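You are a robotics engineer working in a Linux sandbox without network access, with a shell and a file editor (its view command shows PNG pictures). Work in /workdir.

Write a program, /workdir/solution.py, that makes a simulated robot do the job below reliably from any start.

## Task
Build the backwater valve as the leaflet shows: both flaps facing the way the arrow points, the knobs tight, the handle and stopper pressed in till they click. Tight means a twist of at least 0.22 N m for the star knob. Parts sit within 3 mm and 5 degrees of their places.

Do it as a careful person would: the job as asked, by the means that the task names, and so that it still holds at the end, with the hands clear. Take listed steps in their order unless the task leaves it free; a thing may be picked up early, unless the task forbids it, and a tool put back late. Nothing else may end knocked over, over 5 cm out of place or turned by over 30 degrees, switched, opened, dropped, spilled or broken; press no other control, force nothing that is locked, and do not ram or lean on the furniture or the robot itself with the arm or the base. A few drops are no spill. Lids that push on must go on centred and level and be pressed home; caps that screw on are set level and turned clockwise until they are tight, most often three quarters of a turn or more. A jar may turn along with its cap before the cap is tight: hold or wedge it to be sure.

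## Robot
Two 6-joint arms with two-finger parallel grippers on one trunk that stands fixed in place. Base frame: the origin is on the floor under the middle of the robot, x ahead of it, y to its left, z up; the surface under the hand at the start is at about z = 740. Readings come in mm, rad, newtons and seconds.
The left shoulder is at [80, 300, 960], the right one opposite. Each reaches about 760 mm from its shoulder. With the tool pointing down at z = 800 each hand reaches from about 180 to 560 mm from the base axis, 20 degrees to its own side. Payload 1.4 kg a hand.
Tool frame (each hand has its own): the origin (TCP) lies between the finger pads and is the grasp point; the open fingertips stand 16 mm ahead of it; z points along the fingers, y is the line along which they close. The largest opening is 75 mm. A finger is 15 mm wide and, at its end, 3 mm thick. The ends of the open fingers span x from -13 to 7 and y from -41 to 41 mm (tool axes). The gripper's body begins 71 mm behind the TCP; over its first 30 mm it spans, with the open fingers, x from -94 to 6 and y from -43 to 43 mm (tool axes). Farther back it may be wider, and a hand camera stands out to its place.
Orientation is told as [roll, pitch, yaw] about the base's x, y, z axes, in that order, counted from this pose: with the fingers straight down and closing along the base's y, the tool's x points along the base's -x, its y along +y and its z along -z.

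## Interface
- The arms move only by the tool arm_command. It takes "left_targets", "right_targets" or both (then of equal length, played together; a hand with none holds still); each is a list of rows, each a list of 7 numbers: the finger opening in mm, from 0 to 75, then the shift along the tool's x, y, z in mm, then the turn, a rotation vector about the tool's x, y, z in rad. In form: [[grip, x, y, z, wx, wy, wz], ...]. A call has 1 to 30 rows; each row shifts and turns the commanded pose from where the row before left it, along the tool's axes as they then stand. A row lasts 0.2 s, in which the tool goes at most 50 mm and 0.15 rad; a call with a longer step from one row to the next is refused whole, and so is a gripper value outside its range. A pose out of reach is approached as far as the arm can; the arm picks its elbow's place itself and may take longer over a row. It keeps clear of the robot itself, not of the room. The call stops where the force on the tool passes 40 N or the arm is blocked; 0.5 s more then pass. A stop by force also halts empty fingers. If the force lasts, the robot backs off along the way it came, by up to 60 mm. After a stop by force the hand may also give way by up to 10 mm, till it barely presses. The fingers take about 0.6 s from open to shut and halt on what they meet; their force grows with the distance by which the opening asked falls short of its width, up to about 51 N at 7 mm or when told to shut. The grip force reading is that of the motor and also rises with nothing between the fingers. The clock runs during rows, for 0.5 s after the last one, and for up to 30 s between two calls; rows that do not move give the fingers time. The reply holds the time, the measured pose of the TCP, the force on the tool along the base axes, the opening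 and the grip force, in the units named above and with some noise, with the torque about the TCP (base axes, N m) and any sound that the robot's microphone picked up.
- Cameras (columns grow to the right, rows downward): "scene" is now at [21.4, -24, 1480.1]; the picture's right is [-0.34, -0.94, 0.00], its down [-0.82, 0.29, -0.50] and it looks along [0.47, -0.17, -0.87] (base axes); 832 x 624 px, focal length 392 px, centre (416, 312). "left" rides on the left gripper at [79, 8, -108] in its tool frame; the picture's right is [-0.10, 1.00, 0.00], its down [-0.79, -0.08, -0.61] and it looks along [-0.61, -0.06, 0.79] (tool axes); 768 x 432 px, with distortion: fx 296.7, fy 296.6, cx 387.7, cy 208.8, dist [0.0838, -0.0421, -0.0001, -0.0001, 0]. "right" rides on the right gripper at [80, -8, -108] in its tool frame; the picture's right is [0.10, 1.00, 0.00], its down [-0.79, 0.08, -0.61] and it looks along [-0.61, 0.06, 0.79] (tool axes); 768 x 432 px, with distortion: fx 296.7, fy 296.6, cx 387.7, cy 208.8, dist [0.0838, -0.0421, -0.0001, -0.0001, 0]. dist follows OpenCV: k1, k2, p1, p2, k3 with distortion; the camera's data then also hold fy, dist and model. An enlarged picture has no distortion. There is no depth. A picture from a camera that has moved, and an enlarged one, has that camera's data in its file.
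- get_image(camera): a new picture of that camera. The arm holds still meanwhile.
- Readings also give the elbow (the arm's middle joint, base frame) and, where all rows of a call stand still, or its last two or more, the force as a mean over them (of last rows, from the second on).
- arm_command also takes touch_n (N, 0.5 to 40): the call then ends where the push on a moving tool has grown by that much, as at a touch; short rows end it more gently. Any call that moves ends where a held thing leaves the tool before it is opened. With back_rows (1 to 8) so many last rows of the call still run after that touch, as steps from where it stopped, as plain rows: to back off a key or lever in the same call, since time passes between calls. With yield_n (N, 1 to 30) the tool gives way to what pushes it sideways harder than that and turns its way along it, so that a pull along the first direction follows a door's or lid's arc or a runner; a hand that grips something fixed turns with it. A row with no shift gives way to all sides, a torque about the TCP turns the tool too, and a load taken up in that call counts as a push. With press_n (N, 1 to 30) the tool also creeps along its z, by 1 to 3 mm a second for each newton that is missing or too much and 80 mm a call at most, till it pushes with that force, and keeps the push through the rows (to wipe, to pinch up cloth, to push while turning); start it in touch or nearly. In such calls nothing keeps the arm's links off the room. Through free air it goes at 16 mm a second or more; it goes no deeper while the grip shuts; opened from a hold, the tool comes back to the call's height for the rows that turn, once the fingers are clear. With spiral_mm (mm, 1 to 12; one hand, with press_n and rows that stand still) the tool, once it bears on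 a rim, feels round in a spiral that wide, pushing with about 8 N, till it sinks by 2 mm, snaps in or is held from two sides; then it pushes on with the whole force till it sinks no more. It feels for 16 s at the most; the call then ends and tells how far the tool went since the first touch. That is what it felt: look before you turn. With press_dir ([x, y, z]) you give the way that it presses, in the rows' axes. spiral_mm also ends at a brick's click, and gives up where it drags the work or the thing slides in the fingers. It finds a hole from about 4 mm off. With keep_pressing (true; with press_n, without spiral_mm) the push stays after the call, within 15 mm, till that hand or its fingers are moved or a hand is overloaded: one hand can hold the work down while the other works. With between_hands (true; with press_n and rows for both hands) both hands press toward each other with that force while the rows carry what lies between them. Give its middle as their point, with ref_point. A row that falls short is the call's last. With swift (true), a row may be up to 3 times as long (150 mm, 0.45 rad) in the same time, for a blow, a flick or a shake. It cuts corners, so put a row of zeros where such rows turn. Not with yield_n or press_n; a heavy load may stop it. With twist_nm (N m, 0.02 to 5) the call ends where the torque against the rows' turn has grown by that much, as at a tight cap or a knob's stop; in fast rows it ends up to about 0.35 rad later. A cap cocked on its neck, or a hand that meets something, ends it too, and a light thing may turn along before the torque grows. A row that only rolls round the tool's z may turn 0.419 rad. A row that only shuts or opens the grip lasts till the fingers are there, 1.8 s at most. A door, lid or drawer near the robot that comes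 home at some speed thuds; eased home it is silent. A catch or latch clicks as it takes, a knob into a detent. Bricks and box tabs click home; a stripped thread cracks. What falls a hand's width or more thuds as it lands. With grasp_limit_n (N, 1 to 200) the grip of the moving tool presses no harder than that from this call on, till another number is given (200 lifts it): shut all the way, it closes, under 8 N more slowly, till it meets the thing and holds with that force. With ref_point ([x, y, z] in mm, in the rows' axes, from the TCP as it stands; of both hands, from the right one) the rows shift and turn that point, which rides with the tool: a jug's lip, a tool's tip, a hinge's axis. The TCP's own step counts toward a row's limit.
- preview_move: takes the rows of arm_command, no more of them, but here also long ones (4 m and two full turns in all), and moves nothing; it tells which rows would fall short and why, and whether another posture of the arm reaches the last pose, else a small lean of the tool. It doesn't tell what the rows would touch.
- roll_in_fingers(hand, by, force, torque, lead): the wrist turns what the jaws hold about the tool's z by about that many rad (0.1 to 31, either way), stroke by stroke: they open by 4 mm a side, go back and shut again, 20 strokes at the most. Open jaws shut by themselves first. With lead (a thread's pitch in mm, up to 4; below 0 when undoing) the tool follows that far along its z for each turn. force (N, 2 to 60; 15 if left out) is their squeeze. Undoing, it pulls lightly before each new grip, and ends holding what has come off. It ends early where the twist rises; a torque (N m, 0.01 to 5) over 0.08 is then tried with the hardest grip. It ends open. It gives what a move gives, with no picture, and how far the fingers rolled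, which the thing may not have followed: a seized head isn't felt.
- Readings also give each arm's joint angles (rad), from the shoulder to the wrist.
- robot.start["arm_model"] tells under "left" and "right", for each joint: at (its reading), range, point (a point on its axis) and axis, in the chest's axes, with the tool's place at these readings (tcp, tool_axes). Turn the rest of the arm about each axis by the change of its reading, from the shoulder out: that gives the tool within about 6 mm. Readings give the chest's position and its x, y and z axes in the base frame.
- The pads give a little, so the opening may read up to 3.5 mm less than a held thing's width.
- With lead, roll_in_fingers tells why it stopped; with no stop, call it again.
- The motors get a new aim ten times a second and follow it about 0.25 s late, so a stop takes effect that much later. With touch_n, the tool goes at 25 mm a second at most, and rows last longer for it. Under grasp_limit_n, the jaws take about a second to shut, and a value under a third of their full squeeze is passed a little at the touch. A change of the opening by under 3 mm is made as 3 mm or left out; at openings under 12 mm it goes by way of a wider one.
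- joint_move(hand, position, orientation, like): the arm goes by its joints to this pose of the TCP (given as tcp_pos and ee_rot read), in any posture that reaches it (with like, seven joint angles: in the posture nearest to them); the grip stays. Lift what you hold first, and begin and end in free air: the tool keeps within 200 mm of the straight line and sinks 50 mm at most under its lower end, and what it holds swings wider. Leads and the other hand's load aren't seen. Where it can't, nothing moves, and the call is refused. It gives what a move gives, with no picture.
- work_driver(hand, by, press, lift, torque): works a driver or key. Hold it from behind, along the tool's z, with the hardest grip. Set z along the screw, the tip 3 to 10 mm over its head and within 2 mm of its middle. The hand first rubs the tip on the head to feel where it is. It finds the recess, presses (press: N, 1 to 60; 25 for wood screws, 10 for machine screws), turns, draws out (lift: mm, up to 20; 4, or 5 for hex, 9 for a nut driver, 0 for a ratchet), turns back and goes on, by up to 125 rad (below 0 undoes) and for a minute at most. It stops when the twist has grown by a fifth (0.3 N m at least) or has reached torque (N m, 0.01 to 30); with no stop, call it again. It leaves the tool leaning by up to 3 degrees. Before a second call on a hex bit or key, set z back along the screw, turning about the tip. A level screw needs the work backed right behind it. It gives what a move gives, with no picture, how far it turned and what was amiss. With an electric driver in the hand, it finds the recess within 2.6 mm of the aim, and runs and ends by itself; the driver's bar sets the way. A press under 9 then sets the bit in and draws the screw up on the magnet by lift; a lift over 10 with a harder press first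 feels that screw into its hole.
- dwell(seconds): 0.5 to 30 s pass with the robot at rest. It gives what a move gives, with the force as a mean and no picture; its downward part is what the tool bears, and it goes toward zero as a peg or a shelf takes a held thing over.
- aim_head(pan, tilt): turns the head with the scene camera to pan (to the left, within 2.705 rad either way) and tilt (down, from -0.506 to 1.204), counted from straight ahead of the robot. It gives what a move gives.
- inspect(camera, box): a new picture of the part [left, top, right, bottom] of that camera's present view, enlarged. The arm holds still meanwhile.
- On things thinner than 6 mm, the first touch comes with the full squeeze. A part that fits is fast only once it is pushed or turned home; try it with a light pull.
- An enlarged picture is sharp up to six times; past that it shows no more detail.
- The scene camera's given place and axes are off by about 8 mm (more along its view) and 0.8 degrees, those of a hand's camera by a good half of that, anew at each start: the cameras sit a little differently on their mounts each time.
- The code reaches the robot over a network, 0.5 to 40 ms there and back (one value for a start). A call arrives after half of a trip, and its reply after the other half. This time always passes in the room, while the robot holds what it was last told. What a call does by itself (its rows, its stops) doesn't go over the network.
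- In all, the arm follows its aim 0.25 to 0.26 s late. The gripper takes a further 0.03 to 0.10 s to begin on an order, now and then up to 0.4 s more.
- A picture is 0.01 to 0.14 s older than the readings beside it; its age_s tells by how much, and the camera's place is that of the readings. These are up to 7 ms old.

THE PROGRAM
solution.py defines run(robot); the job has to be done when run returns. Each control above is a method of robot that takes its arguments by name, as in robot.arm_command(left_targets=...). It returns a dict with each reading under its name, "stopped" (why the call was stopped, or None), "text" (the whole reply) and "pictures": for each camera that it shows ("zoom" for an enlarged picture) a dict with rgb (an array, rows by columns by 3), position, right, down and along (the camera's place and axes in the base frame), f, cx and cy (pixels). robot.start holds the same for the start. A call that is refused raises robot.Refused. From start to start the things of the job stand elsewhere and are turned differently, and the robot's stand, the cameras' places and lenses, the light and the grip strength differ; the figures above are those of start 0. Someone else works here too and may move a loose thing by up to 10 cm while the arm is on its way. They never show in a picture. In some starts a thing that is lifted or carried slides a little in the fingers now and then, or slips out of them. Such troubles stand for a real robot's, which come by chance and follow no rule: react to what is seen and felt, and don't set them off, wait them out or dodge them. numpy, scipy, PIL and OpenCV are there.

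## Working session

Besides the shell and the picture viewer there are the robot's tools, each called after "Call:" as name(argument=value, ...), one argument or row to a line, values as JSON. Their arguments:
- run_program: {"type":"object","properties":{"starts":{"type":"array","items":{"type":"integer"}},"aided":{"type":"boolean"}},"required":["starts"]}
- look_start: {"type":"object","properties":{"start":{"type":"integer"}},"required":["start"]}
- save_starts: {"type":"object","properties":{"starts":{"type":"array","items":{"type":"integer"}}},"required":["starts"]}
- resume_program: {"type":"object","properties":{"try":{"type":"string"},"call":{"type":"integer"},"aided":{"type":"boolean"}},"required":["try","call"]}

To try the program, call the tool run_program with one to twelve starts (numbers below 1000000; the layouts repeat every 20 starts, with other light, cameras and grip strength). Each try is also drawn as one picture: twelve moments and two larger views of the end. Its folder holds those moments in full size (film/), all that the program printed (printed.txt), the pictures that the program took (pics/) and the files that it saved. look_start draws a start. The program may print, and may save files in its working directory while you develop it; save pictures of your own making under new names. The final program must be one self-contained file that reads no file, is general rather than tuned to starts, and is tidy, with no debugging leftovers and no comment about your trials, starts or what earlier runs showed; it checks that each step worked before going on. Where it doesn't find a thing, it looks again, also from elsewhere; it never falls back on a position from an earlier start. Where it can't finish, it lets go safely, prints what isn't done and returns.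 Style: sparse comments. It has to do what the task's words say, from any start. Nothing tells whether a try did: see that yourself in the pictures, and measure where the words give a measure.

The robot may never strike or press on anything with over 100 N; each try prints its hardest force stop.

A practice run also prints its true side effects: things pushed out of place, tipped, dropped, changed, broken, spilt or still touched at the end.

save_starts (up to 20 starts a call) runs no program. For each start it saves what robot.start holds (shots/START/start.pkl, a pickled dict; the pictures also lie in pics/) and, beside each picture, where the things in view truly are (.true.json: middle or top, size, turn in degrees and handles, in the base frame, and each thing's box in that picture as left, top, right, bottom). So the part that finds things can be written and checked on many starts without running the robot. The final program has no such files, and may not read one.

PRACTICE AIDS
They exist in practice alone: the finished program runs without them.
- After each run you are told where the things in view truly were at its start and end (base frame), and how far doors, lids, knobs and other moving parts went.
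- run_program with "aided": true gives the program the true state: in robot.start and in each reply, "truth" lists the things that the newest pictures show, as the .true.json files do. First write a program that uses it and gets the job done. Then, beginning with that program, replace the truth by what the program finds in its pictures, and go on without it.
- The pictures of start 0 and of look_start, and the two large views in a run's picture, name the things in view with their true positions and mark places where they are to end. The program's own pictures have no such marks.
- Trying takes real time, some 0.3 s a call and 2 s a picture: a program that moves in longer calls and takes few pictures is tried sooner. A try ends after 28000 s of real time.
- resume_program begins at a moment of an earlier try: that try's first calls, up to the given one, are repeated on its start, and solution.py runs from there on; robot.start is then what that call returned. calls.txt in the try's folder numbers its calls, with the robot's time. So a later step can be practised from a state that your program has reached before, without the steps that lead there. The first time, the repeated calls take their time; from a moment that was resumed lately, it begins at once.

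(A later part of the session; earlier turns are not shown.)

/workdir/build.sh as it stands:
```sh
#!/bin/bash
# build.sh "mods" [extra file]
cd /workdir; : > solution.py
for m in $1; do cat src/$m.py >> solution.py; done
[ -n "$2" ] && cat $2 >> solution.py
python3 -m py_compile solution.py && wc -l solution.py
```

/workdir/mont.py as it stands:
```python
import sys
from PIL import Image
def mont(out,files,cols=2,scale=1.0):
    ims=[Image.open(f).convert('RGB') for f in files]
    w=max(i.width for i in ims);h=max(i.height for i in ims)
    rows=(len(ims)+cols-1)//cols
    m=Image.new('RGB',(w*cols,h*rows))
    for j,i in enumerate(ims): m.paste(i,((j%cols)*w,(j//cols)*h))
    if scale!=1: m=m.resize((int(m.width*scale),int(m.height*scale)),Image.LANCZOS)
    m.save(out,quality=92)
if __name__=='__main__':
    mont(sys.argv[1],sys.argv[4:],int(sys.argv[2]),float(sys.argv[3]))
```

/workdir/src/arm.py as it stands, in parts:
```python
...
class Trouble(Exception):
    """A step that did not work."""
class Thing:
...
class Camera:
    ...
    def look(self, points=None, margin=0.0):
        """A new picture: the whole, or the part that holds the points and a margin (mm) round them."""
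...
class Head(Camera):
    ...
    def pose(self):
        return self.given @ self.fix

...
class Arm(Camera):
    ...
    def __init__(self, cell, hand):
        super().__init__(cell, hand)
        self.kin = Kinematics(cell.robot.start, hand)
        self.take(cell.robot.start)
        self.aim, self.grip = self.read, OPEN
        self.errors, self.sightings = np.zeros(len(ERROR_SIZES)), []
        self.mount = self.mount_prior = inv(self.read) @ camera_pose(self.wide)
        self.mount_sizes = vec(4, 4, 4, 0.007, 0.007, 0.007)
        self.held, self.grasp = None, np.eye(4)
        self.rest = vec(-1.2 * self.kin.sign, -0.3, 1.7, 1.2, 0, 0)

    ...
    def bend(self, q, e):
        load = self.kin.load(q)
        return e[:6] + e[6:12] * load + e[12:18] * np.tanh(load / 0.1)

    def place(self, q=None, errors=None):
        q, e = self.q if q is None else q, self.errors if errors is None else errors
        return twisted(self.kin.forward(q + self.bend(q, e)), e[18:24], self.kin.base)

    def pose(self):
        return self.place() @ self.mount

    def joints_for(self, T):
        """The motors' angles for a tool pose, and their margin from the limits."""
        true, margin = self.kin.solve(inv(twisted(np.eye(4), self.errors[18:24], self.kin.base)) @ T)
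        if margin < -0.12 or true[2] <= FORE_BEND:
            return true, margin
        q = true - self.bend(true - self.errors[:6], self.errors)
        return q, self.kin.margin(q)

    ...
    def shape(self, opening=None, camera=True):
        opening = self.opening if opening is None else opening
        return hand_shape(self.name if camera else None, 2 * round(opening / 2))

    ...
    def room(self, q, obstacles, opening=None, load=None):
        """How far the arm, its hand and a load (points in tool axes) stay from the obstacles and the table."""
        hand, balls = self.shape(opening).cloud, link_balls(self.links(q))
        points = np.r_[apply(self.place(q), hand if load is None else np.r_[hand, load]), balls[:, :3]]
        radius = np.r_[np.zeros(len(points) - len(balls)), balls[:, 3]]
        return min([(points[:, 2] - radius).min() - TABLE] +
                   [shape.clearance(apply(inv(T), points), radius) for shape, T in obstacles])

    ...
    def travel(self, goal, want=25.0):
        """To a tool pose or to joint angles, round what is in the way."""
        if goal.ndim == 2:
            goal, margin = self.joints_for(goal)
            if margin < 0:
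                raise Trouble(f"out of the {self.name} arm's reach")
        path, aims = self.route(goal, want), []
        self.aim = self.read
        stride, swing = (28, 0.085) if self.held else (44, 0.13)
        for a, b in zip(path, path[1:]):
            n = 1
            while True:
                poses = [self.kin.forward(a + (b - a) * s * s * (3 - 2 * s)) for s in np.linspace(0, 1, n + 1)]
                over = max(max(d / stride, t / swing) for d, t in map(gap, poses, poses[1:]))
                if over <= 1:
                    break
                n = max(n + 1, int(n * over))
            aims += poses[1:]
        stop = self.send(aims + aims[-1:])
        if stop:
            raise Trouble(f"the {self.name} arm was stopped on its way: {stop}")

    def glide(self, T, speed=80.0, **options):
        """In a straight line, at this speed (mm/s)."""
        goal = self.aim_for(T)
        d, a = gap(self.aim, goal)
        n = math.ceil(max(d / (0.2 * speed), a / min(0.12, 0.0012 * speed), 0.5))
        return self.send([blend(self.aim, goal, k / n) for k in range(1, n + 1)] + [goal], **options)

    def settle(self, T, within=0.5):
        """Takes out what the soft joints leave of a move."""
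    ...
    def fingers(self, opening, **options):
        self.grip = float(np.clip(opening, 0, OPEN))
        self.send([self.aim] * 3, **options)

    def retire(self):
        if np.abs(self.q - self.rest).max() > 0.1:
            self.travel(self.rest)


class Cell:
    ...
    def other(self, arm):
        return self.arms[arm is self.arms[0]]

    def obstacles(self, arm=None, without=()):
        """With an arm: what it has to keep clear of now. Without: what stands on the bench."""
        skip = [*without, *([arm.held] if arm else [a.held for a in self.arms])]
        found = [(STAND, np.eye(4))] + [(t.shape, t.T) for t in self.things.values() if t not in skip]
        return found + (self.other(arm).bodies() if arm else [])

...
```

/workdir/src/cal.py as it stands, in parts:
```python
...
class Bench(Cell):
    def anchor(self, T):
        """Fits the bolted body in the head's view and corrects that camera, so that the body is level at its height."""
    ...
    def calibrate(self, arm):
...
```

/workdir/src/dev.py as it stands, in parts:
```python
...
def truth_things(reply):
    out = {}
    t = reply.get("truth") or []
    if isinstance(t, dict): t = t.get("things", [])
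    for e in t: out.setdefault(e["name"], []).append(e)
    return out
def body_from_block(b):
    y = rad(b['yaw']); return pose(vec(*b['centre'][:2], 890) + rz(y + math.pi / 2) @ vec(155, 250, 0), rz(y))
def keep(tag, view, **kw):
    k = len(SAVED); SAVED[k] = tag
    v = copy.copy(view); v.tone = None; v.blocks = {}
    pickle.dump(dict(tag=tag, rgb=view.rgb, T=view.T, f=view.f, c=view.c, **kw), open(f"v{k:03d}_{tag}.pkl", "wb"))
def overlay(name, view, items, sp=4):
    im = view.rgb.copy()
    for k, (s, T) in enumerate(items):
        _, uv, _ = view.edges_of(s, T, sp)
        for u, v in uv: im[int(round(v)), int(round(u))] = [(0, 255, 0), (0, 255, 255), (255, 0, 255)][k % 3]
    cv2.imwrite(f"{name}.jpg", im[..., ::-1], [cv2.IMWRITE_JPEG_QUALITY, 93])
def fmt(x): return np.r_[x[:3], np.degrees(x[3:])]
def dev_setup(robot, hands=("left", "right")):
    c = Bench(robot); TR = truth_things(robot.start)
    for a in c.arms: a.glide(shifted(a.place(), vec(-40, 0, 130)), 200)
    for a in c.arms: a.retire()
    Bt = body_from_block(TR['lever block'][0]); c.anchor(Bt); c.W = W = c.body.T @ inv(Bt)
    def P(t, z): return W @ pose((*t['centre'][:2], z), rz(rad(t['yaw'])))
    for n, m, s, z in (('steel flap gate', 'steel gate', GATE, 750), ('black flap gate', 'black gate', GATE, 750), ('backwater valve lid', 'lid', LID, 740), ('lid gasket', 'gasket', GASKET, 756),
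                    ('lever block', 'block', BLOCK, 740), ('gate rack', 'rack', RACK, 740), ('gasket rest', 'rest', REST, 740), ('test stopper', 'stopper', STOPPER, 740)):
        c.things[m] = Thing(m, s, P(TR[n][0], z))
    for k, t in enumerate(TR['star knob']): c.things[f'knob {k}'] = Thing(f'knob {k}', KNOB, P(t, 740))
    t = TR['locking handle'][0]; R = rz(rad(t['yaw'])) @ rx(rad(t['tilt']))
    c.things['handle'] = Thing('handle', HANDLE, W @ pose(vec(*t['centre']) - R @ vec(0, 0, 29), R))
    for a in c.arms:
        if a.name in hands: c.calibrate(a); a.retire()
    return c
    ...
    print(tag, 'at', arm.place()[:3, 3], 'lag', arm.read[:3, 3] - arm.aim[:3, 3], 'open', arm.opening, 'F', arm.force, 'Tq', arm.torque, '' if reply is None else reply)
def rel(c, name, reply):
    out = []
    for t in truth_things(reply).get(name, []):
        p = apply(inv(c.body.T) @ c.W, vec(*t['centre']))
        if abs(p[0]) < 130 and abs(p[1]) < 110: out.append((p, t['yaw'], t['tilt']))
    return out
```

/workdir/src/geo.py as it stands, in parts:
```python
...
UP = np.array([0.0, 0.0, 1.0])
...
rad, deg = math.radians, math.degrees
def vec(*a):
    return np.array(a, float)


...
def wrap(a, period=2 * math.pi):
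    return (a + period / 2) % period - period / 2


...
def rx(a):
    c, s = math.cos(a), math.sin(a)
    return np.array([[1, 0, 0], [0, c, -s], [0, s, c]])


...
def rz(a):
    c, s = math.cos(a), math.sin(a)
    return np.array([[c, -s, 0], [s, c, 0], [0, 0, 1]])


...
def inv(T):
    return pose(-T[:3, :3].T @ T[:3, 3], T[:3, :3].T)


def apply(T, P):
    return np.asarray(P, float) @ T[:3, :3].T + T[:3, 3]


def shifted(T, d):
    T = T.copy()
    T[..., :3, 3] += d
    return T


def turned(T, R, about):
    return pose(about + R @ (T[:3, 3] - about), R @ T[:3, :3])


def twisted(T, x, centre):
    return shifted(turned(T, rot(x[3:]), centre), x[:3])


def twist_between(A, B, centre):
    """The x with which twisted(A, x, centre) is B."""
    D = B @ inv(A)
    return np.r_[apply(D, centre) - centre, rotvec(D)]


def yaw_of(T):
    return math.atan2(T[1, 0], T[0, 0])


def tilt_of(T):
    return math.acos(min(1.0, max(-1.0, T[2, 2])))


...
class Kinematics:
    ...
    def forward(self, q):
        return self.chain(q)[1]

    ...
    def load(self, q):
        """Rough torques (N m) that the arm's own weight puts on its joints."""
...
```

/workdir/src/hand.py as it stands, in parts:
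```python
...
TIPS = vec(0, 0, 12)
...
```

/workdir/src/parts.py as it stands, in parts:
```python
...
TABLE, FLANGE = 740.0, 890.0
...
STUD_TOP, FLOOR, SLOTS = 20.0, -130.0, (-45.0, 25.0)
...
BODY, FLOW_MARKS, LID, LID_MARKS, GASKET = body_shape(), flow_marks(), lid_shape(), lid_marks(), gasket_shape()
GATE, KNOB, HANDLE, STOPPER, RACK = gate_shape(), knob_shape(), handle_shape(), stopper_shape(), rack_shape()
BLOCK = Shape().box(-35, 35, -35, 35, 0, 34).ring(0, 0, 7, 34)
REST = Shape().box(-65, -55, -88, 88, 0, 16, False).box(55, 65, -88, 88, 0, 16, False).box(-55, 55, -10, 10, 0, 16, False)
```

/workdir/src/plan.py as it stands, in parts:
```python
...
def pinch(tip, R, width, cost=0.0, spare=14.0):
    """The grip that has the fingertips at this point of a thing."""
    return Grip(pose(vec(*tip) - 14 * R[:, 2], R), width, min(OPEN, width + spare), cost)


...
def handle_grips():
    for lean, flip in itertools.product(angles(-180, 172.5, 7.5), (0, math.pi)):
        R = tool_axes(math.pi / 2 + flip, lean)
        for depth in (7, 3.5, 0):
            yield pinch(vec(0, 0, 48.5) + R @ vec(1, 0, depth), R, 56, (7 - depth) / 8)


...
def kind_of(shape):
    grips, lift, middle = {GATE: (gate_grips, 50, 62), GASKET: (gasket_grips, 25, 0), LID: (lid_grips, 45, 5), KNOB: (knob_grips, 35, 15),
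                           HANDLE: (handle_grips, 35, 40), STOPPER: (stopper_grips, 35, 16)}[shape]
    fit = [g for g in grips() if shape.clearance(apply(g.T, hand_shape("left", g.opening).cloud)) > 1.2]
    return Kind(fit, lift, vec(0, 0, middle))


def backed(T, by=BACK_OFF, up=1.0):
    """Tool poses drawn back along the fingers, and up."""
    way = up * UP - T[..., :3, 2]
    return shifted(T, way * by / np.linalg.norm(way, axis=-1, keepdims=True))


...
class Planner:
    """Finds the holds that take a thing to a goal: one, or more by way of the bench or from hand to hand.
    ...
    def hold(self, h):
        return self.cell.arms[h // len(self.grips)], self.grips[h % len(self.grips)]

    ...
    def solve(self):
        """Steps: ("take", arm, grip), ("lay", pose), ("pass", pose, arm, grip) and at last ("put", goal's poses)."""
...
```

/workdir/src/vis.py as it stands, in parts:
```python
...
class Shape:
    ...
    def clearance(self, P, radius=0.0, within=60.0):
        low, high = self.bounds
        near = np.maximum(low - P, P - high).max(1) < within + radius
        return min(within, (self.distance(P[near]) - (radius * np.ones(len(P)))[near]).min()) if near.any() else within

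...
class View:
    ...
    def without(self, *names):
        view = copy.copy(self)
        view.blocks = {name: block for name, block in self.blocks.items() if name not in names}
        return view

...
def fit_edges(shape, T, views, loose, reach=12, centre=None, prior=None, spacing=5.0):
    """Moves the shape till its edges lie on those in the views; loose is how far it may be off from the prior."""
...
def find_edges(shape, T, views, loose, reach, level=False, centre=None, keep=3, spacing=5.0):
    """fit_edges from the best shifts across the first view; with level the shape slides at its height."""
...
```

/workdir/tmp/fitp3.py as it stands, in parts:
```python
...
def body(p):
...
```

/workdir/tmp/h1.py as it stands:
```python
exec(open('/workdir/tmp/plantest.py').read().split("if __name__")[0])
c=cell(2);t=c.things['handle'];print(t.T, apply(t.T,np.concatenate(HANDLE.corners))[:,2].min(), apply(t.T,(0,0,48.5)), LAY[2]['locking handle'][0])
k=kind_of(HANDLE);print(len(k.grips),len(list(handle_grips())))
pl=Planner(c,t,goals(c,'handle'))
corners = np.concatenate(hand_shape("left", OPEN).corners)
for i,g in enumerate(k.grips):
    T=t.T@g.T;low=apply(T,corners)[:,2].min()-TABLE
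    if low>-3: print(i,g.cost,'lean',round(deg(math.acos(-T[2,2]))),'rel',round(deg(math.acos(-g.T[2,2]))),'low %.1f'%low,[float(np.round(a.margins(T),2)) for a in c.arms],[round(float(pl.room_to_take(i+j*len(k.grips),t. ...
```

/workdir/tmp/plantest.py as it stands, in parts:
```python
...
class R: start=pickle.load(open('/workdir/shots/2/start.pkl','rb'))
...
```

```bash
cd /workdir && cat >> tmp/h1.py <<'E'
print('=====')
arm=c.arms[1]
for i in (86,92,98,104):
    g=k.grips[i];T=t.T@g.T
    for d in (0,12,35,70):
        X=backed(T,d);q,_=arm.joints_for(X)
        print(i,d,{n:round(float(arm.room(q,[(o.shape,o.T)],g.opening)),1) for n,o in c.things.items() if arm.room(q,[(o.shape,o.T)],g.opening)<arm.room(q,[],g.opening)},round(arm.room(q,[],g.opening),1))
for i,L in LAY.items():
    print(i,[(n[:5],np.round(apply(inv(L['body']),vec(*t['centre'])))[:2].astype(int).tolist(),round(deg(wrap(rad(t['yaw'])-yaw_of(L['body'])))) if 'hand' in n else '') for n in ('locking handle','test stopper','star knob') for t in L.get(n,[])])
E
python3 tmp/h1.py | sed -n '/=====/,$p' | tr -d "'"
```

```text
=====
86 0 {block: 0.5} 4.5
86 12 {body: 8.1, block: -1.2, handle: 8.3} 16.3
86 35 {body: 6.7, block: 4.8, knob 2: 29.6, handle: 23.7} 38.8
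86 70 {body: 11.1, steel gate: 60.0, black gate: 60.0, lid: 60.0, gasket: 60.0, block: 39.1, stopper: 60.0, rest: 60.0, rack: 60.0, knob 0: 60.0, knob 1: 60.0, knob 2: 47.8, knob 3: 60.0, handle: 58.6} 73.1
92 0 {block: -1.8} 3.8
92 12 {body: 6.7, block: -1.5, handle: 8.3} 15.3
92 35 {body: 8.2, block: 3.5, knob 2: 27.3, handle: 22.6} 37.5
92 70 {body: 13.6, steel gate: 60.0, black gate: 60.0, lid: 60.0, gasket: 60.0, block: 37.3, stopper: 60.0, rest: 60.0, rack: 60.0, knob 0: 60.0, knob 1: 60.0, knob 2: 46.0, knob 3: 60.0, handle: 57.3} 71.3
98 0 {block: -3.3} 3.1
98 12 {body: 6.6, block: -1.5, handle: 8.3} 14.4
98 35 {body: 7.9, block: 2.2, knob 2: 24.7, handle: 21.5} 36.2
98 70 {body: 22.2, steel gate: 60.0, black gate: 60.0, lid: 60.0, gasket: 60.0, block: 35.3, stopper: 60.0, rest: 60.0, rack: 60.0, knob 0: 60.0, knob 1: 60.0, knob 2: 44.0, knob 3: 60.0, handle: 55.8} 69.3
104 0 {block: -3.1} 2.5
104 12 {body: 6.0, block: -1.4, handle: 8.3} 13.6
104 35 {body: 12.0, block: 0.8, knob 2: 21.8, handle: 20.3} 34.8
104 70 {body: 32.9, steel gate: 60.0, black gate: 60.0, lid: 60.0, gasket: 60.0, block: 33.1, stopper: 60.0, rest: 60.0, rack: 60.0, knob 0: 60.0, knob 1: 60.0, knob 2: 41.8, knob 3: 60.0, handle: 54.1} 67.1
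0 [(locki, [136, -200], 10), (star , [-113, -146], ), (star , [156, -124], ), (star , [-67, 163], ), (star , [61, -130], )]
1 [(locki, [190, -120], 18), (test , [468, -164], ), (star , [-24, -191], ), (star , [51, -225], ), (star , [335, -160], ), (star , [99, -130], )]
2 [(locki, [181, -89], -5), (test , [35, -136], ), (star , [-105, -220], ), (star , [-9, -213], ), (star , [137, -172], ), (star , [-88, -154], )]
3 [(locki, [353, -205], -147), (test , [381, -122], ), (star , [25, -159], ), (star , [-178, -162], ), (star , [130, -228], ), (star , [-66, -196], )]
4 [(locki, [266, -227], -101), (test , [420, -152], ), (star , [147, -134], ), (star , [107, -231], ), (star , [-71, -166], )]
5 [(locki, [168, -215], -117), (test , [152, -124], ), (star , [-47, -132], ), (star , [-89, -207], ), (star , [27, -186], ), (star , [442, -175], )]
6 [(locki, [148, -170], -161), (test , [376, -137], ), (star , [-25, -174], ), (star , [68, -151], ), (star , [-106, -171], ), (star , [284, -238], )]
8 [(locki, [72, -211], -126), (test , [140, -115], ), (star , [-225, -20], ), (star , [341, -189], ), (star , [-38, -191], )]
9 [(locki, [334, -188], -96), (test , [6, -134], ), (star , [181, -145], ), (star , [-19, -228], ), (star , [100, -197], ), (star , [-178, -96], )]
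10 [(locki, [160, -183], -77), (test , [266, -19], ), (star , [-52, -248], ), (star , [-58, -176], ), (star , [279, -231], ), (star , [384, -186], )]
11 [(locki, [101, -221], 60), (test , [463, -128], ), (star , [-161, -173], ), (star , [348, -136], ), (star , [71, -130], ), (star , [-71, -159], )]
12 [(locki, [126, -154], 9), (test , [361, -209], ), (star , [-130, -166], ), (star , [-39, -163], ), (star , [53, -186], ), (star , [-103, -245], )]
13 [(locki, [492, -48], 87), (test , [350, -190], ), (star , [79, -138], ), (star , [-143, 129], ), (star , [188, -226], )]
14 [(locki, [401, -172], -62), (test , [308, -240], ), (star , [-115, -202], ), (star , [101, -138], ), (star , [-6, 187], ), (star , [177, -181], )]
15 [(locki, [152, 121], -164), (test , [410, -159], ), (star , [-26, -144], ), (star , [-19, -219], ), (star , [53, -190], )]
16 [(locki, [175, -152], 173), (test , [286, -75], ), (star , [1, -214], ), (star , [-6, -134], ), (star , [-101, -152], ), (star , [242, -231], )]
17 [(locki, [361, -136], 167), (test , [449, -123], ), (star , [-152, -148], ), (star , [28, -195], ), (star , [169, -242], ), (star , [-62, -170], )]
18 [(locki, [-25, -200], -149), (test , [420, -170], ), (star , [102, -122], ), (star , [215, -50], ), (star , [347, -200], )]
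19 [(locki, [226, 3], 31), (test , [157, -138], ), (star , [44, -157], ), (star , [-40, -123], ), (star , [123, -229], ), (star , [-110, -170], )]
```

```bash
cd /workdir && python3 - <<'E'
import re
p='src/plan.py';s=open(p).read()
s=s.replace('''        for depth in (7, 3.5, 0):
            yield pinch(vec(0, 0, 48.5) + R @ vec(1, 0, depth), R, 56, (7 - depth) / 8)
''','''        for depth in (7, 3, 0):
            yield pinch(vec(0, 0, 48.5) + R @ vec(1, 0, depth), R, 56, (7 - depth) / 8, 12)
        yield pinch(vec(0, 0, 31) + R @ vec(1, 0, 4), R, 22, 1.0)
''')
open(p,'w').write(s)
p='src/arm.py';s=open(p).read()
s=s.replace("self.held, self.grasp = None, np.eye(4)","self.held, self.hold, self.grasp, self.local = None, None, np.eye(4), np.eye(4)")
s=s.replace('''        return twisted(self.kin.forward(q + self.bend(q, e)), e[18:24], self.kin.base)
''','''        return self.footing(e) @ self.kin.forward(q + self.bend(q, e))
''')
s=s.replace('''    def place(self, q=None''','''    def footing(self, e):
        """Where the arm stands, with the correction that holds near its present posture."""
        return self.local @ twisted(np.eye(4), e[18:24], self.kin.base)

    def place(self, q=None''')
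s=s.replace("inv(twisted(np.eye(4), self.errors[18:24], self.kin.base))","inv(self.footing(self.errors))")
s=s.replace('''        if goal.ndim == 2:
''','''        self.local = np.eye(4)
        if goal.ndim == 2:
''')
open(p,'w').write(s)
E
cat > src/act.py <<'E'


# ---------------------------------------------------------------- handling things

ARM_SLOP = vec(2, 2, 2, 0.006, 0.006, 0.006)


def stiffness(sizes, R):
    """Information matrix for errors of these sizes along and about the axes R."""
    A = np.kron(np.eye(2), R)
    return A @ np.diag(1 / np.asarray(sizes, float) ** 2) @ A.T


def corners_of(thing):
    return apply(thing.T, np.concatenate(thing.shape.corners))


def pixels(view, point, mm):
    return mm * view.f / np.linalg.norm(point - view.T[:3, 3])


class Hands(Bench):
    def spot(self, arm, thing, loose, mm=14):
        """Fits a thing that this hand does not hold in its view."""
        view = arm.look(corners_of(thing), mm).without(thing.name)
        fit = find_edges(thing.shape, thing.T, [view], loose, pixels(view, thing.T[:3, 3], mm))
        self.note("spot", view, thing.shape, fit, thing.T)
        if fit.support < 0.35:
            raise Trouble(f"the {thing.name} is not where it was")
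        return fit.T

    def regard(self, arm, view):
        """Finds how the held thing sits in the fingers."""
        thing, tool = arm.held, arm.place()
        view, grip = view.without(thing.name), apply(tool, TIPS)
        loose = stiffness((3, 1, 3, 0.025, 0.08, 0.025), tool[:3, :3])
        fit = fit_edges(thing.shape, thing.T, [view], loose, 28, grip)
        self.note("held", view, thing.shape, fit, thing.T)
        if fit.support > 0.3:
            thing.T, arm.grasp = fit.T, inv(tool) @ fit.T
        return np.linalg.inv(fit.info / 4 + loose)

    def gauge(self, arm, points, margin):
        """Finds where the hand, and what it holds, truly are against the valve."""
        thing, centre = arm.held, apply(arm.place(), TIPS)
        view = arm.look(points, margin)
        own = self.regard(arm, view) if thing else None
        base = fit_edges(self.valve, self.body.T, [view.without("body", "gasket", "lid")], ARM_SLOP, 18, centre)
        self.note("valve", view.without("body", "gasket", "lid"), self.valve, base, self.body.T)
        arm.local = self.body.T @ inv(base.T) @ arm.local
        if thing:
            thing.T = arm.place() @ arm.grasp
            spread = own + np.linalg.inv(base.info / 4 + stiffness(ARM_SLOP, np.eye(3)))
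            top = self.head.look(points, margin).without(thing.name)
            fit = fit_edges(thing.shape, thing.T, [top], np.linalg.inv(spread) * 4, 5, centre, spacing=3)
            self.note("top", top, thing.shape, fit, thing.T)
            if fit.support > 0.4:
                arm.local, thing.T = fit.T @ inv(thing.T) @ arm.local, fit.T

    def reach_to(self, arm, T, speed=25.0):
        stop = arm.glide(T, speed, touch_n=14)
        arm.settle(T)
        self.say(arm, "reach", stop)

    def clasp(self, arm, thing, grip):
        arm.fingers(0)
        self.say(arm, "clasp")
        if not -6 < arm.opening - grip.width < 3:
            arm.fingers(grip.opening)
            raise Trouble(f"the {thing.name} was not gripped")
        arm.held, arm.hold = thing, grip
        seen = inv(arm.place()) @ thing.T
        ideal = inv(grip.T)
        x = twist_between(ideal, seen, TIPS) * vec(1, 0, 1, 0, 1, 0)
        arm.grasp = twisted(ideal, x, TIPS)

    def unhand(self, arm, spare=10.0):
        arm.held = None
        arm.fingers(arm.hold.width + spare)

    def take(self, thing, arm, grip):
        self.other(arm).retire()
        arm.fingers(grip.opening)
        arm.travel(backed(thing.T @ grip.T))
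        for by in (25, 0):
            thing.T = self.spot(arm, thing, [8, 8, 2.5, 0.008, 0.008, 0.1])
            self.reach_to(arm, backed(thing.T @ grip.T, by), 60 if by else 25)
        self.clasp(arm, thing, grip)
        self.say(arm, "lift", arm.glide(shifted(arm.place(), kind_of(thing.shape).lift * UP), 50))
        self.regard(arm, arm.look(corners_of(thing), 10))

    def lay(self, arm, P):
        thing = arm.held
        arm.travel(shifted(P, kind_of(thing.shape).lift * UP) @ inv(arm.grasp))
        self.regard(arm, arm.look(corners_of(thing), 10))
        arm.glide(shifted(P, 6 * UP) @ inv(arm.grasp))
        self.say(arm, "lay", arm.glide(shifted(P, -3 * UP) @ inv(arm.grasp), 12, touch_n=8))
        self.unhand(arm)
        thing.T = P
        arm.glide(backed(arm.place(), 50))
        thing.T = self.spot(arm, thing, [8, 8, 2.5, 0.008, 0.008, 0.1])

    def hand_over(self, giver, P, taker, grip):
        thing = giver.held
        giver.travel(P @ inv(giver.grasp))
        self.regard(giver, giver.look(corners_of(thing), 10))
        taker.fingers(grip.opening)
        taker.travel(backed(thing.T @ grip.T, 60, 0))
        for by in (25, 0):
            taker.local = thing.T @ inv(self.spot(taker, thing, [5, 5, 5, 0.02, 0.02, 0.02])) @ taker.local
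            self.reach_to(taker, backed(thing.T @ grip.T, by, 0), 60 if by else 25)
        self.clasp(taker, thing, grip)
        self.unhand(giver)
        self.say(giver, "back", giver.glide(backed(giver.place(), 60, 0)))
        giver.retire()
        self.regard(taker, taker.look(corners_of(thing), 10))

    def bring(self, thing, goals):
        """Gets the thing into a hold from which it can reach a goal; returns the arm and that goal's poses."""
        for _ in range(8):
            plan = Planner(self, thing, goals).solve()
            self.tell(plan)
            (what, *step), arm = plan[0], next((a for a in self.arms if a.held is thing), None)
            if what == "put":
                return arm, step[0]
            if what == "take":
                self.take(thing, *step)
            elif what == "lay":
                self.lay(arm, *step)
            else:
                self.hand_over(arm, *step)
        raise Trouble(f"no good hold on the {thing.name}")

    def line_up(self, arm, P, points, margin, within=0.4):
        for _ in range(4):
            arm.glide(P @ inv(arm.grasp))
            arm.settle(P @ inv(arm.grasp), 0.3)
            self.gauge(arm, points, margin)
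            off = np.abs(corners_of(arm.held) - apply(P, np.concatenate(arm.held.shape.corners)))[:, :2].max()
            self.say(arm, "line up", off)
            if off < within:
                return
        arm.settle(P @ inv(arm.grasp), 0.3)
E
python3 - <<'E'
p='/workdir/src/dev.py';s=open(p).read()
a=s.index('def dev_setup');b=s.index('def rel(')
s=s[:a]+'''class Pk(pickle.Pickler):
    def persistent_id(s, o):
        if o is s.robot: return 'robot'
        if isinstance(o, (Shape, type)):
            for n, v in globals().items():
                if v is o: return n
class Un(pickle.Unpickler):
    def persistent_load(s, n): return s.robot if n == 'robot' else globals()[n]
def checkpoint(c, tag):
    with open(f'state_{c.calls}.pkl', 'wb') as f:
        p = Pk(f); p.robot = c.robot; p.dump(c)
    print(f'=== CHECKPOINT {tag} call {c.calls} real {time.time() - T0:.0f}s')
def restore(robot, path):
    u = Un(open(path, 'rb')); u.robot = robot; c = u.load(); c.shots = 0
    return c
T0 = time.time()
def desc(p):
    def g(a, x):
        z = x.T[:3, 2]; return f"{a.name[0].upper()}w{x.width}({np.round(apply(x.T,(0,0,14))).astype(int).tolist()} {deg(math.acos(max(-1, min(1, -z[2])))):.0f})".replace(', ', ',')
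    return ' '.join(g(s[1], s[2]) if s[0] == 'take' else f"lay{np.round(s[1][:2,3])}" if s[0] == 'lay' else f"PASS t{deg(tilt_of(s[1])):.0f} " + g(s[2], s[3]) if s[0] == 'pass' else 'put%.0f' % (s[1][-1][2, 3] - 890) for s in p)
TRUE_NAMES = {'steel gate': 'steel flap gate', 'black gate': 'black flap gate', 'lid': 'backwater valve lid', 'gasket': 'lid gasket', 'stopper': 'test stopper', 'handle': 'locking handle', 'knob': 'star knob'}
class Dev:
    calls = shots = 0
    truth = None
    def call(c, tool, **kw):
        c.calls += 1
        r = super().call(tool, **kw); c.reply = {k: v for k, v in r.items() if k != 'pictures'}
        if r.get('truth'): c.truth = truth_things(r)
        t = r['text']
        for line in t.split('\\n'):
            if any(w in line.lower() for w in ('sound', 'heard', 'click', 'thud')) and 'no sound' not in line.lower(): print('   SOUND', c.calls, line[:200])
        return r
    def say(c, arm, tag, reply=None):
        print(f'[{c.calls}] {arm.name[0]} {tag}', 'at', apply(inv(c.body.T), arm.place()[:3, 3]).round(1), 'lag', (arm.read[:3, 3] - arm.aim[:3, 3]).round(1), 'open', arm.opening, 'F', arm.force, 'Tq', arm.torque, '' if reply is None else str(reply)[:70])
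    def note(c, tag, view, shape, fit, prior):
        c.shots += 1
        print(f'   {c.calls:03d}_{tag} sup {fit.support:.2f} n {fit.count} moved', fmt(twist_between(prior, fit.T, fit.centre)).round(1))
        overlay(f'o{c.calls:03d}_{tag}', view, [(shape, fit.T)])
        keep(tag, view, fit=fit.T, prior=prior, call=c.calls)
    def tell(c, plan): print('PLAN', desc(plan))
    def free_places(s, thing):
        if thing.shape is GATE: return []
        out = []; obs = s.obstacles(without=[thing]); rng = np.random.default_rng(0)
        for _ in range(4000):
            p = apply(s.body.T, (rng.uniform(-600, 560), rng.uniform(-350, 200), 0)); P = turned(thing.T, rz(rng.uniform(0, 6.283)), thing.T[:3, 3]); P[:2, 3] = p[:2]; P[2, 3] += TABLE - corners_of(thing)[:, 2].min()
            if min(np.linalg.norm(p[:2] - a.kin.base[:2]) for a in s.arms) > 620: continue
            pts = apply(P, thing.shape.cloud); l = apply(inv(s.body.T), pts)
            if l[:, 1].min() > -260 and l[:, 1].max() < 220 and min(sh.clearance(apply(inv(T), pts)) for sh, T in obs) > 18: out.append(P)
            if len(out) >= 500: break
        return out
    def free_air(s, n): return np.random.default_rng(0).uniform((300, -200, 980), (520, 200, 1150), (n, 3))
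    def where(c, name):
        r = c.call('get_image', camera='scene')
        print('   TRUE', name, [(apply(inv(c.body.T) @ c.W, vec(*t['centre'])).round(1), round(deg(wrap(rad(t['yaw']) - yaw_of(inv(c.W) @ c.body.T)))), t.get('tilt')) for t in truth_things(r).get(TRUE_NAMES[name], [])])
class DevCell(Dev, Hands): pass
def dev_setup(robot, hands=("left", "right")):
    c = DevCell(robot); TR = truth_things(robot.start); c.valve = BODY
    for a in c.arms: a.glide(shifted(a.place(), vec(-40, 0, 130)), 200)
    for a in c.arms: a.retire()
    TR.update(truth_things(c.call('get_image', camera='scene')))
    Bt = body_from_block(TR['lever block'][0]); c.anchor(Bt); c.W = W = c.body.T @ inv(Bt)
    def P(t, z): return W @ pose((*t['centre'][:2], z), rz(rad(t['yaw'])))
    for n, m, s, z in (('steel flap gate', 'steel gate', GATE, 750), ('black flap gate', 'black gate', GATE, 750), ('backwater valve lid', 'lid', LID, 740), ('lid gasket', 'gasket', GASKET, 756),
                    ('lever block', 'block', BLOCK, 740), ('gate rack', 'rack', RACK, 740), ('gasket rest', 'rest', REST, 740), ('test stopper', 'stopper', STOPPER, 740)):
        c.things[m] = Thing(m, s, P(TR[n][0], z) @ pose((-4 * (s is GATE), 0, 0)))
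    for k, t in enumerate(TR['star knob']): c.things[f'knob {k}'] = Thing(f'knob {k}', KNOB, P(t, 740))
    t = TR['locking handle'][0]; R = rz(rad(t['yaw'])) @ rx(rad(t['tilt']))
    c.things['handle'] = Thing('handle', HANDLE, W @ pose(vec(*t['centre']) - R @ vec(0, 0, 29), R))
    for a in c.arms:
        if a.name in hands: c.calibrate(a); a.retire()
    return c
'''
open(p,'w').write(s)
E
cat > tmp/e4.py <<'E'
def run(robot):
    c = dev_setup(robot); checkpoint(c, 'setup')
    at = lambda x, y, z, a=0: c.body.T @ pose((x, y, z), rz(a))
    for name, x in zip(('steel gate', 'black gate'), SLOTS):
        t = c.things[name]
        arm, poses = c.bring(t, [((z + 130) / 40, [at(x, 0, 12), at(x, 0, -50), at(x, 0, z)]) for z in (-130, -120, -110, -100, -90)])
        checkpoint(c, name + ' held')
        arm.travel(shifted(poses[0], 20 * UP) @ inv(arm.grasp))
        c.line_up(arm, shifted(poses[0], -6 * UP), apply(c.body.T, [(x, -70, 0), (x, 70, 0), (x, 0, 60)]), 30)
        c.where(name)
        for z in np.r_[-10, -25, -60, poses[-1][2, 3] - FLANGE]:
            c.say(arm, f'down {z}', arm.glide(at(x, 0, z) @ inv(arm.grasp), 20, touch_n=12))
        c.where(name)
        c.unhand(arm); t.T = at(x, 0, FLOOR)
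        arm.glide(backed(arm.place(), 50)); arm.retire()
        c.where(name)
        checkpoint(c, name + ' in')
E
./build.sh "geo vis parts hand arm cal plan act dev" tmp/e4.py; (timeout 500 python3 tmp/plantest.py all > tmp/plan_all.txt 2>&1 &)
```

```text
1532 solution.py
```

Call:
run_program(
  starts=[2],
  aided=true,
)

```text
start 2: the program ran to its end; ended at 311 s after 192 calls; force stops 0; side effects: none; picture: runs/009_start2/film.png
truly, at the start (base frame, mm): steel flap gate middle [567.0, 204.0, 815.0], turned -178.0 degrees; black flap gate middle [637.0, 206.0, 815.0], turned -178.0 degrees; lid gasket middle [404.0, 229.0, 757.0], turned -90.0 degrees; backwater valve lid middle [600.0, -415.0, 758.0], turned 85.0 degrees; star knob middle [350.0, 65.0, 753.0], turned 76.0 degrees; star knob middle [357.0, -31.0, 753.0], turned 53.0 degrees; star knob middle [398.0, -177.0, 753.0], turned 10.0 degrees; star knob middle [416.0, 48.0, 753.0], turned -129.0 degrees; locking handle middle [481.0, -221.0, 752.0], turned -95.0 degrees; test stopper middle [434.0, -75.0, 756.0], turned -91.0 degrees; lever block middle [415.0, -290.0, 757.0], turned -90.0 degrees; gasket rest middle [404.0, 229.0, 748.0], turned -90.0 degrees; gate rack middle [607.0, 205.0, 762.0], turned 2.0 degrees
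truly, at the end (base frame, mm): steel flap gate middle [575.0, -27.0, 930.0], turned -90.0 degrees; black flap gate middle [573.0, 6.0, 914.0], turned -75.0 degrees; lid gasket middle [404.0, 229.0, 757.0], turned -90.0 degrees; backwater valve lid middle [600.0, -415.0, 758.0], turned 85.0 degrees; star knob middle [350.0, 65.0, 753.0], turned 76.0 degrees; star knob middle [357.0, -31.0, 753.0], turned 53.0 degrees; star knob middle [398.0, -177.0, 753.0], turned 10.0 degrees; star knob middle [416.0, 48.0, 753.0], turned -129.0 degrees; locking handle middle [481.0, -221.0, 752.0], turned -95.0 degrees; test stopper middle [434.0, -75.0, 756.0], turned -91.0 degrees
.4 -3.3 -1.9  0.2  0.7  0.6]
[162] r reach at [ -72.5 -147.1  190.1] lag [ 0.5 -0.8  1.1] open 25.8 F [0.6 0.  0.2] Tq [0.01 0.   0.01] 
[163] r clasp at [ -72.5 -147.2  190.1] lag [ 0.5 -0.8  1.1] open 5.4 F [-1.1  0.9  0.3] Tq [ 0.05 -0.07 -0.08] 
[165] l back at [-145.9 -203.2  234.3] lag [ 0.2  0.2 -3.8] open 54.1 F [-0.3 -1.2  0.2] Tq [ 0.   -0.02  0.03] 
   168_held sup 0.66 n 192 moved [ 1.5 -4.6  3.2 -0.3  0.7  1.2]
PLAN put-100
=== CHECKPOINT black gate held call 168 real 237s
   172_held sup 0.00 n 0 moved [-0.  0.  0.  0.  0.  0.]
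   172_valve sup 0.00 n 0 moved [0. 0. 0. 0. 0. 0.]
   173_top sup 0.25 n 55 moved [ 0.1 -0.1  0.1 -0.2 -0.  -0.3]
[173] r line up at [-28.5 -29.  159.8] lag [20.3 54.4 49.5] open 5.8 F [-1.6  7.3  8. ] Tq [ 0.63 -0.32  0.39] 91.45394839883461
   175_held sup 0.00 n 0 moved [-0.  0.  0.  0.  0.  0.]
   175_valve sup 0.00 n 0 moved [0. 0. 0. 0. 0. 0.]
   176_top sup 0.28 n 53 moved [-0.2 -0.1 -0.1 -0.2  0.2 -0.2]
[176] r line up at [-27.7 -29.3 159.8] lag [20.  53.6 49.5] open 5.8 F [-0.7  7.1  8.2] Tq [ 0.6  -0.36  0.36] 90.24940415107467
   178_held sup 0.00 n 0 moved [-0.  0.  0.  0.  0.  0.]
   178_valve sup 0.00 n 0 moved [0. 0. 0. 0. 0. 0.]
   179_top sup 0.31 n 47 moved [ 0.1 -0.4  0.3 -0.1 -0.5 -0.2]
[179] r line up at [-27.3 -29.3 159.6] lag [20.  53.1 49.3] open 5.8 F [-1.2  7.3  8.5] Tq [ 0.55 -0.34  0.36] 89.2276021891533
   181_held sup 0.00 n 0 moved [-0.  0.  0.  0.  0.  0.]
   181_valve sup 0.00 n 0 moved [0. 0. 0. 0. 0. 0.]
   182_top sup 0.31 n 45 moved [-0.2 -0.5  0.  -0.1 -0.6 -0.4]
[182] r line up at [-26.8 -29.3 159. ] lag [20.  52.6 48.7] open 5.8 F [-0.7  7.8  8.4] Tq [ 0.55 -0.35  0.38] 88.37098568405398
   TRUE black gate [(array([-48.,  19., 135.]), 8, 18)]
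[184] r down -10.0 at [-16.9 -40.8 114.2] lag [ 8.1 42.3 20.1] open 5.4 F [-2.5  6.4  3.6] Tq [ 0.44 -0.02  0.22] 
[185] r down -25.0 at [-14.4 -35.5 109.3] lag [13.5 40.  30.2] open 5.4 F [-2.9  5.1  7.9] Tq [ 0.49 -0.02  0.24] 
[186] r down -60.0 at [-17.9 -28.9 106.5] lag [0. 0. 0.] open 5.4 F [-1.1  0.3 -0.3] Tq [ 0.03 -0.01  0.08] stopped in row 7 (right hand): the force on the tool changed by as muc
[187] r down -100.0 at [-19.9 -23.9  85.2] lag [0. 0. 0.] open 5.4 F [-1.2 -0.2  0.8] Tq [ 0.1  -0.11  0.04] stopped in row 21 (right hand): the force on the tool changed by as mu
   TRUE black gate [(array([-31.,  26.,  58.]), 5, 18)]
   TRUE black gate [(array([-46.,   3.,  24.]), 15, 52)]
=== CHECKPOINT black gate in call 192 real 281s
```

```bash
cd /workdir && head -75 runs/009_start2/printed.txt | cut -c1-200; cat tmp/plan_all.txt | grep -c . ; grep FAIL tmp/plan_all.txt
```

```text
=== CHECKPOINT setup call 44 real 64s
PLAN Rw44([-7,0,125] 90) PASS t39 Lw6([0,-41,97] 60) put-100
   048_spot sup 0.78 n 93 moved [-4.2 -0.1  0.4 -0.1  0.  -0.1]
[53] r reach at [-244.1  -27.5    3.8] lag [0.4 0.7 0.8] open 58.1 F [-0.1 -0.1 -0.2] Tq [-0.01  0.04  0.02] 
   054_spot sup 0.57 n 169 moved [ 3.1 -0.7 -2.3 -0.  -0.4 -0.5]
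[59] r reach at [-243.6   -7.4  -16.3] lag [0.2 0.2 0.7] open 58.1 F [-0.1  0.5  0.1] Tq [ 0.07 -0.05  0.01] 
[60] r clasp at [-242.9   -8.   -16.7] lag [-0.4 -0.5  0.3] open 43.9 F [0.4 0.2 0. ] Tq [ 0.   -0.06 -0.06] 
[61] r lift at [-243.1   -8.7   22.8] lag [ -0.8   0.  -10.4] open 43.9 F [ 2.7  5.3 -3. ] Tq [-0.03  0.07 -0.02] 
   062_held sup 0.50 n 233 moved [-3.3  0.4 -0.  -0.8 -5.2 -0.2]
PLAN PASS t31 Lw6([0,-41,97] 75) put-90
   064_held sup 0.49 n 315 moved [ 0.8  0.3 -1.6  0.2  2.1  1.3]
   067_spot sup 0.62 n 285 moved [ 5.1 -8.5  0.7 -2.1  0.5  0.4]
[72] l reach at [ -95.5 -188.9  198. ] lag [ 0.2 -0.4  0.4] open 26.5 F [-0.3  0.  -0.2] Tq [-0.01 -0.01  0.  ] 
   073_spot sup 0.63 n 275 moved [-1.   2.9  2.5 -0.3 -0.1 -0.1]
[78] l reach at [ -80.2 -182.3  180.5] lag [-1.1 -0.5  0.4] open 26.5 F [-0.4 -0.1 -0.9] Tq [ 0.05 -0.03 -0.05] 
[79] l clasp at [ -80.7 -182.4  179.3] lag [-1.2 -0.1 -0.8] open 5.8 F [-1.3  0.6 -0.2] Tq [ 0.03  0.06 -0.02] 
[81] r back at [   7.6 -191.1  199.8] lag [-2.  -1.9  2.3] open 53.7 F [0.5 0.7 0.4] Tq [0.01 0.04 0.01] 
   083_held sup 0.63 n 213 moved [-0.2  2.2  5.2  0.5  0.7 -0.5]
PLAN put-90
=== CHECKPOINT steel gate held call 83 real 125s
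   090_held sup 0.76 n 282 moved [ 0.8  0.1  1.3 -0.   0.4  0.3]
   090_valve sup 0.92 n 126 moved [ 0.3  1.   0.3 -0.2 -0.7  0. ]
   091_top sup 0.00 n 0 moved [0. 0. 0. 0. 0. 0.]
[91] l line up at [-43.6 -50.  103.1] lag [ 0.3 -0.4  1.4] open 5.8 F [ 0.1  1.  -2.2] Tq [-0.01  0.09  0.  ] 1.6470072437541603
   097_held sup 0.65 n 287 moved [-2.4  0.   0.6 -0.3 -2.9 -0.5]
   097_valve sup 0.92 n 139 moved [ 0.6  1.  -0.5 -0.  -0.1  0. ]
   098_top sup 0.00 n 0 moved [0. 0. 0. 0. 0. 0.]
[98] l line up at [-43.7 -51.7 100.2] lag [-0.3 -0.3 -0.8] open 5.8 F [ 0.6 -0.2 -2.3] Tq [ 0.    0.11 -0.01] 5.161841044884682
   104_held sup 0.63 n 287 moved [ 2.8  0.  -0.2  0.3  3.6  0.5]
   104_valve sup 0.93 n 224 moved [-0.1  1.7  0.2  0.   0.1  0. ]
   105_top sup 0.00 n 0 moved [0. 0. 0. 0. 0. 0.]
[105] l line up at [-42.8 -47.7  98.7] lag [ 0.5 -0.4 -1.1] open 5.8 F [ 0.2 -0.1 -1. ] Tq [0.   0.11 0.01] 6.0180538935578625
   111_held sup 0.66 n 279 moved [ 1.4 -0.4  1.5  0.2  1.4 -0.5]
   111_valve sup 0.94 n 104 moved [ 0.8 -1.7 -0.7 -0.  -0.1 -0.1]
   112_top sup 0.23 n 14 moved [-0.3  0.6 -0.2 -0.1 -0.7 -0.2]
[112] l line up at [-46.  -51.8 100.8] lag [ 0.2 -0.7  0.9] open 5.8 F [-0.1  0.2 -1.9] Tq [-0.01  0.12 -0.01] 1.7961804702741802
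   TRUE steel gate [(array([-44.,   0.,  61.]), 0, 3)]
[118] l down -10.0 at [-46.3 -50.9  98.1] lag [0. 0. 0.] open 5.8 F [-3.1  0.6  0.9] Tq [0.02 0.   0.04] stopped in row 5 (left hand): the force on the tool changed by as much
[119] l down -25.0 at [-45.2 -52.1  96.6] lag [0. 0. 0.] open 5.8 F [-3.9 -0.4  0.5] Tq [0.02 0.   0.03] stopped in row 4 (left hand): the force on the tool changed by as much
[120] l down -60.0 at [-45.2 -52.5  96.2] lag [0. 0. 0.] open 5.8 F [-3.9 -0.9  1.6] Tq [0.03 0.08 0.01] stopped in row 4 (left hand): the force on the tool changed by as much
[121] l down -90.0 at [-45.2 -52.9  95.8] lag [0. 0. 0.] open 5.8 F [-4.5  1.2  0.4] Tq [-0.05  0.04  0.03] stopped in row 5 (left hand): the force on the tool changed by as much
   TRUE steel gate [(array([-43.,   0.,  61.]), 3, 4)]
   TRUE steel gate [(array([-46.,   5.,  45.]), 3, 8)]
=== CHECKPOINT steel gate in call 127 real 170s
PLAN Lw44([-4,0,124] 38) PASS t49 Rw6([0,-41,97] 60) put-100
   130_spot sup 0.68 n 421 moved [-4.8 -0.2 -0.1  0.3 -0.8 -0.2]
[135] l reach at [-244.9   53.2   18.8] lag [ 0.3 -0.2  0.1] open 58.1 F [-0.2  0.3  0.1] Tq [ 0.   -0.02 -0.01] 
   136_spot sup 0.81 n 509 moved [ 0.8  1.4  0.6  0.  -0.8  0. ]
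[141] l reach at [-246.7   60.6   -6. ] lag [-0.2 -0.1 -1.6] open 58.1 F [ 2.  -0.2 -0.3] Tq [ 0.01  0.01 -0.03] 
[142] l clasp at [-246.5   60.7   -5.5] lag [-0.1 -0.3 -1.1] open 42.8 F [-0.3 -0.6 -0.1] Tq [-0.02  0.01 -0.01] 
[143] l lift at [-246.9   60.    44.2] lag [-0.7  0.4 -0.3] open 42.8 F [-0.5  0.4 -2.5] Tq [ 0.01 -0.01  0.02] 
   144_held sup 0.78 n 516 moved [-0.   0.1 -0.  -0.2 -0.1 -0. ]
PLAN PASS t49 Rw6([0,-41,97] 60) put-100
   147_held sup 0.73 n 513 moved [ 0.1 -0.   0.1  0.1 -0.   0. ]
   151_spot sup 0.72 n 267 moved [-5.2  8.4 -3.6  0.3  0.6  0.4]
[156] r reach at [ -56.3 -148.7  207.7] lag [ 0.  -0.2  0.3] open 25.8 F [-0.7  0.1 -0.9] Tq [0.04 0.   0.02] 
   157_spot sup 0.67 n 281 moved [ 4.4 -3.3 -1.9  0.2  0.7  0.6]
[162] r reach at [ -72.5 -147.1  190.1] lag [ 0.5 -0.8  1.1] open 25.8 F [0.6 0.  0.2] Tq [0.01 0.   0.01] 
[163] r clasp at [ -72.5 -147.2  190.1] lag [ 0.5 -0.8  1.1] open 5.4 F [-1.1  0.9  0.3] Tq [ 0.05 -0.07 -0.08] 
[165] l back at [-145.9 -203.2  234.3] lag [ 0.2  0.2 -3.8] open 54.1 F [-0.3 -1.2  0.2] Tq [ 0.   -0.02  0.03] 
   168_held sup 0.66 n 192 moved [ 1.5 -4.6  3.2 -0.3  0.7  1.2]
PLAN put-100
=== CHECKPOINT black gate held call 168 real 237s
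   172_held sup 0.00 n 0 moved [-0.  0.  0.  0.  0.  0.]
   172_valve sup 0.00 n 0 moved [0. 0. 0. 0. 0. 0.]
   173_top sup 0.25 n 55 moved [ 0.1 -0.1  0.1 -0.2 -0.  -0.3]
[173] r line up at [-28.5 -29.  159.8] lag [20.3 54.4 49.5] open 5.8 F [-1.6  7.3  8. ] Tq [ 0.63 -0.32  0.39] 91.45394839883461
   175_held sup 0.00 n 0 moved [-0.  0.  0.  0.  0.  0.]
   175_valve sup 0.00 n 0 moved [0. 0. 0. 0. 0. 0.]
   176_top sup 0.28 n 53 moved [-0.2 -0.1 -0.1 -0.2  0.2 -0.2]
[176] r line up at [-27.7 -29.3 159.8] lag [20.  53.6 49.5] open 5.8 F [-0.7  7.1  8.2] Tq [ 0.6  -0.36  0.36] 90.24940415107467
   178_held sup 0.00 n 0 moved [-0.  0.  0.  0.  0.  0.]
   178_valve sup 0.00 n 0 moved [0. 0. 0. 0. 0. 0.]
   179_top sup 0.31 n 47 moved [ 0.1 -0.4  0.3 -0.1 -0.5 -0.2]
[179] r line up at [-27.3 -29.3 159.6] lag [20.  53.1 49.3] open 5.8 F [-1.2  7.3  8.5] Tq [ 0.55 -0.34  0.36] 89.2276021891533
203
  knob 2     FAIL 1.5s pick 0 put 120
  lid        FAIL 2.3s pick 0 put 74
  knob 2     FAIL 1.2s pick 0 put 100
```

View /workdir/runs/009_start2/film.png

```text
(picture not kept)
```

```bash
cd /workdir/runs/009_start2 && python3 ../../mont.py ../../tmp/a.jpg 2 0.9 o090_held.jpg o097_held.jpg o104_held.jpg o111_valve.jpg o083_held.jpg o112_top.jpg; ls | head -5
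```

```text
calls.txt
film
film.png
o048_spot.jpg
o054_spot.jpg
```

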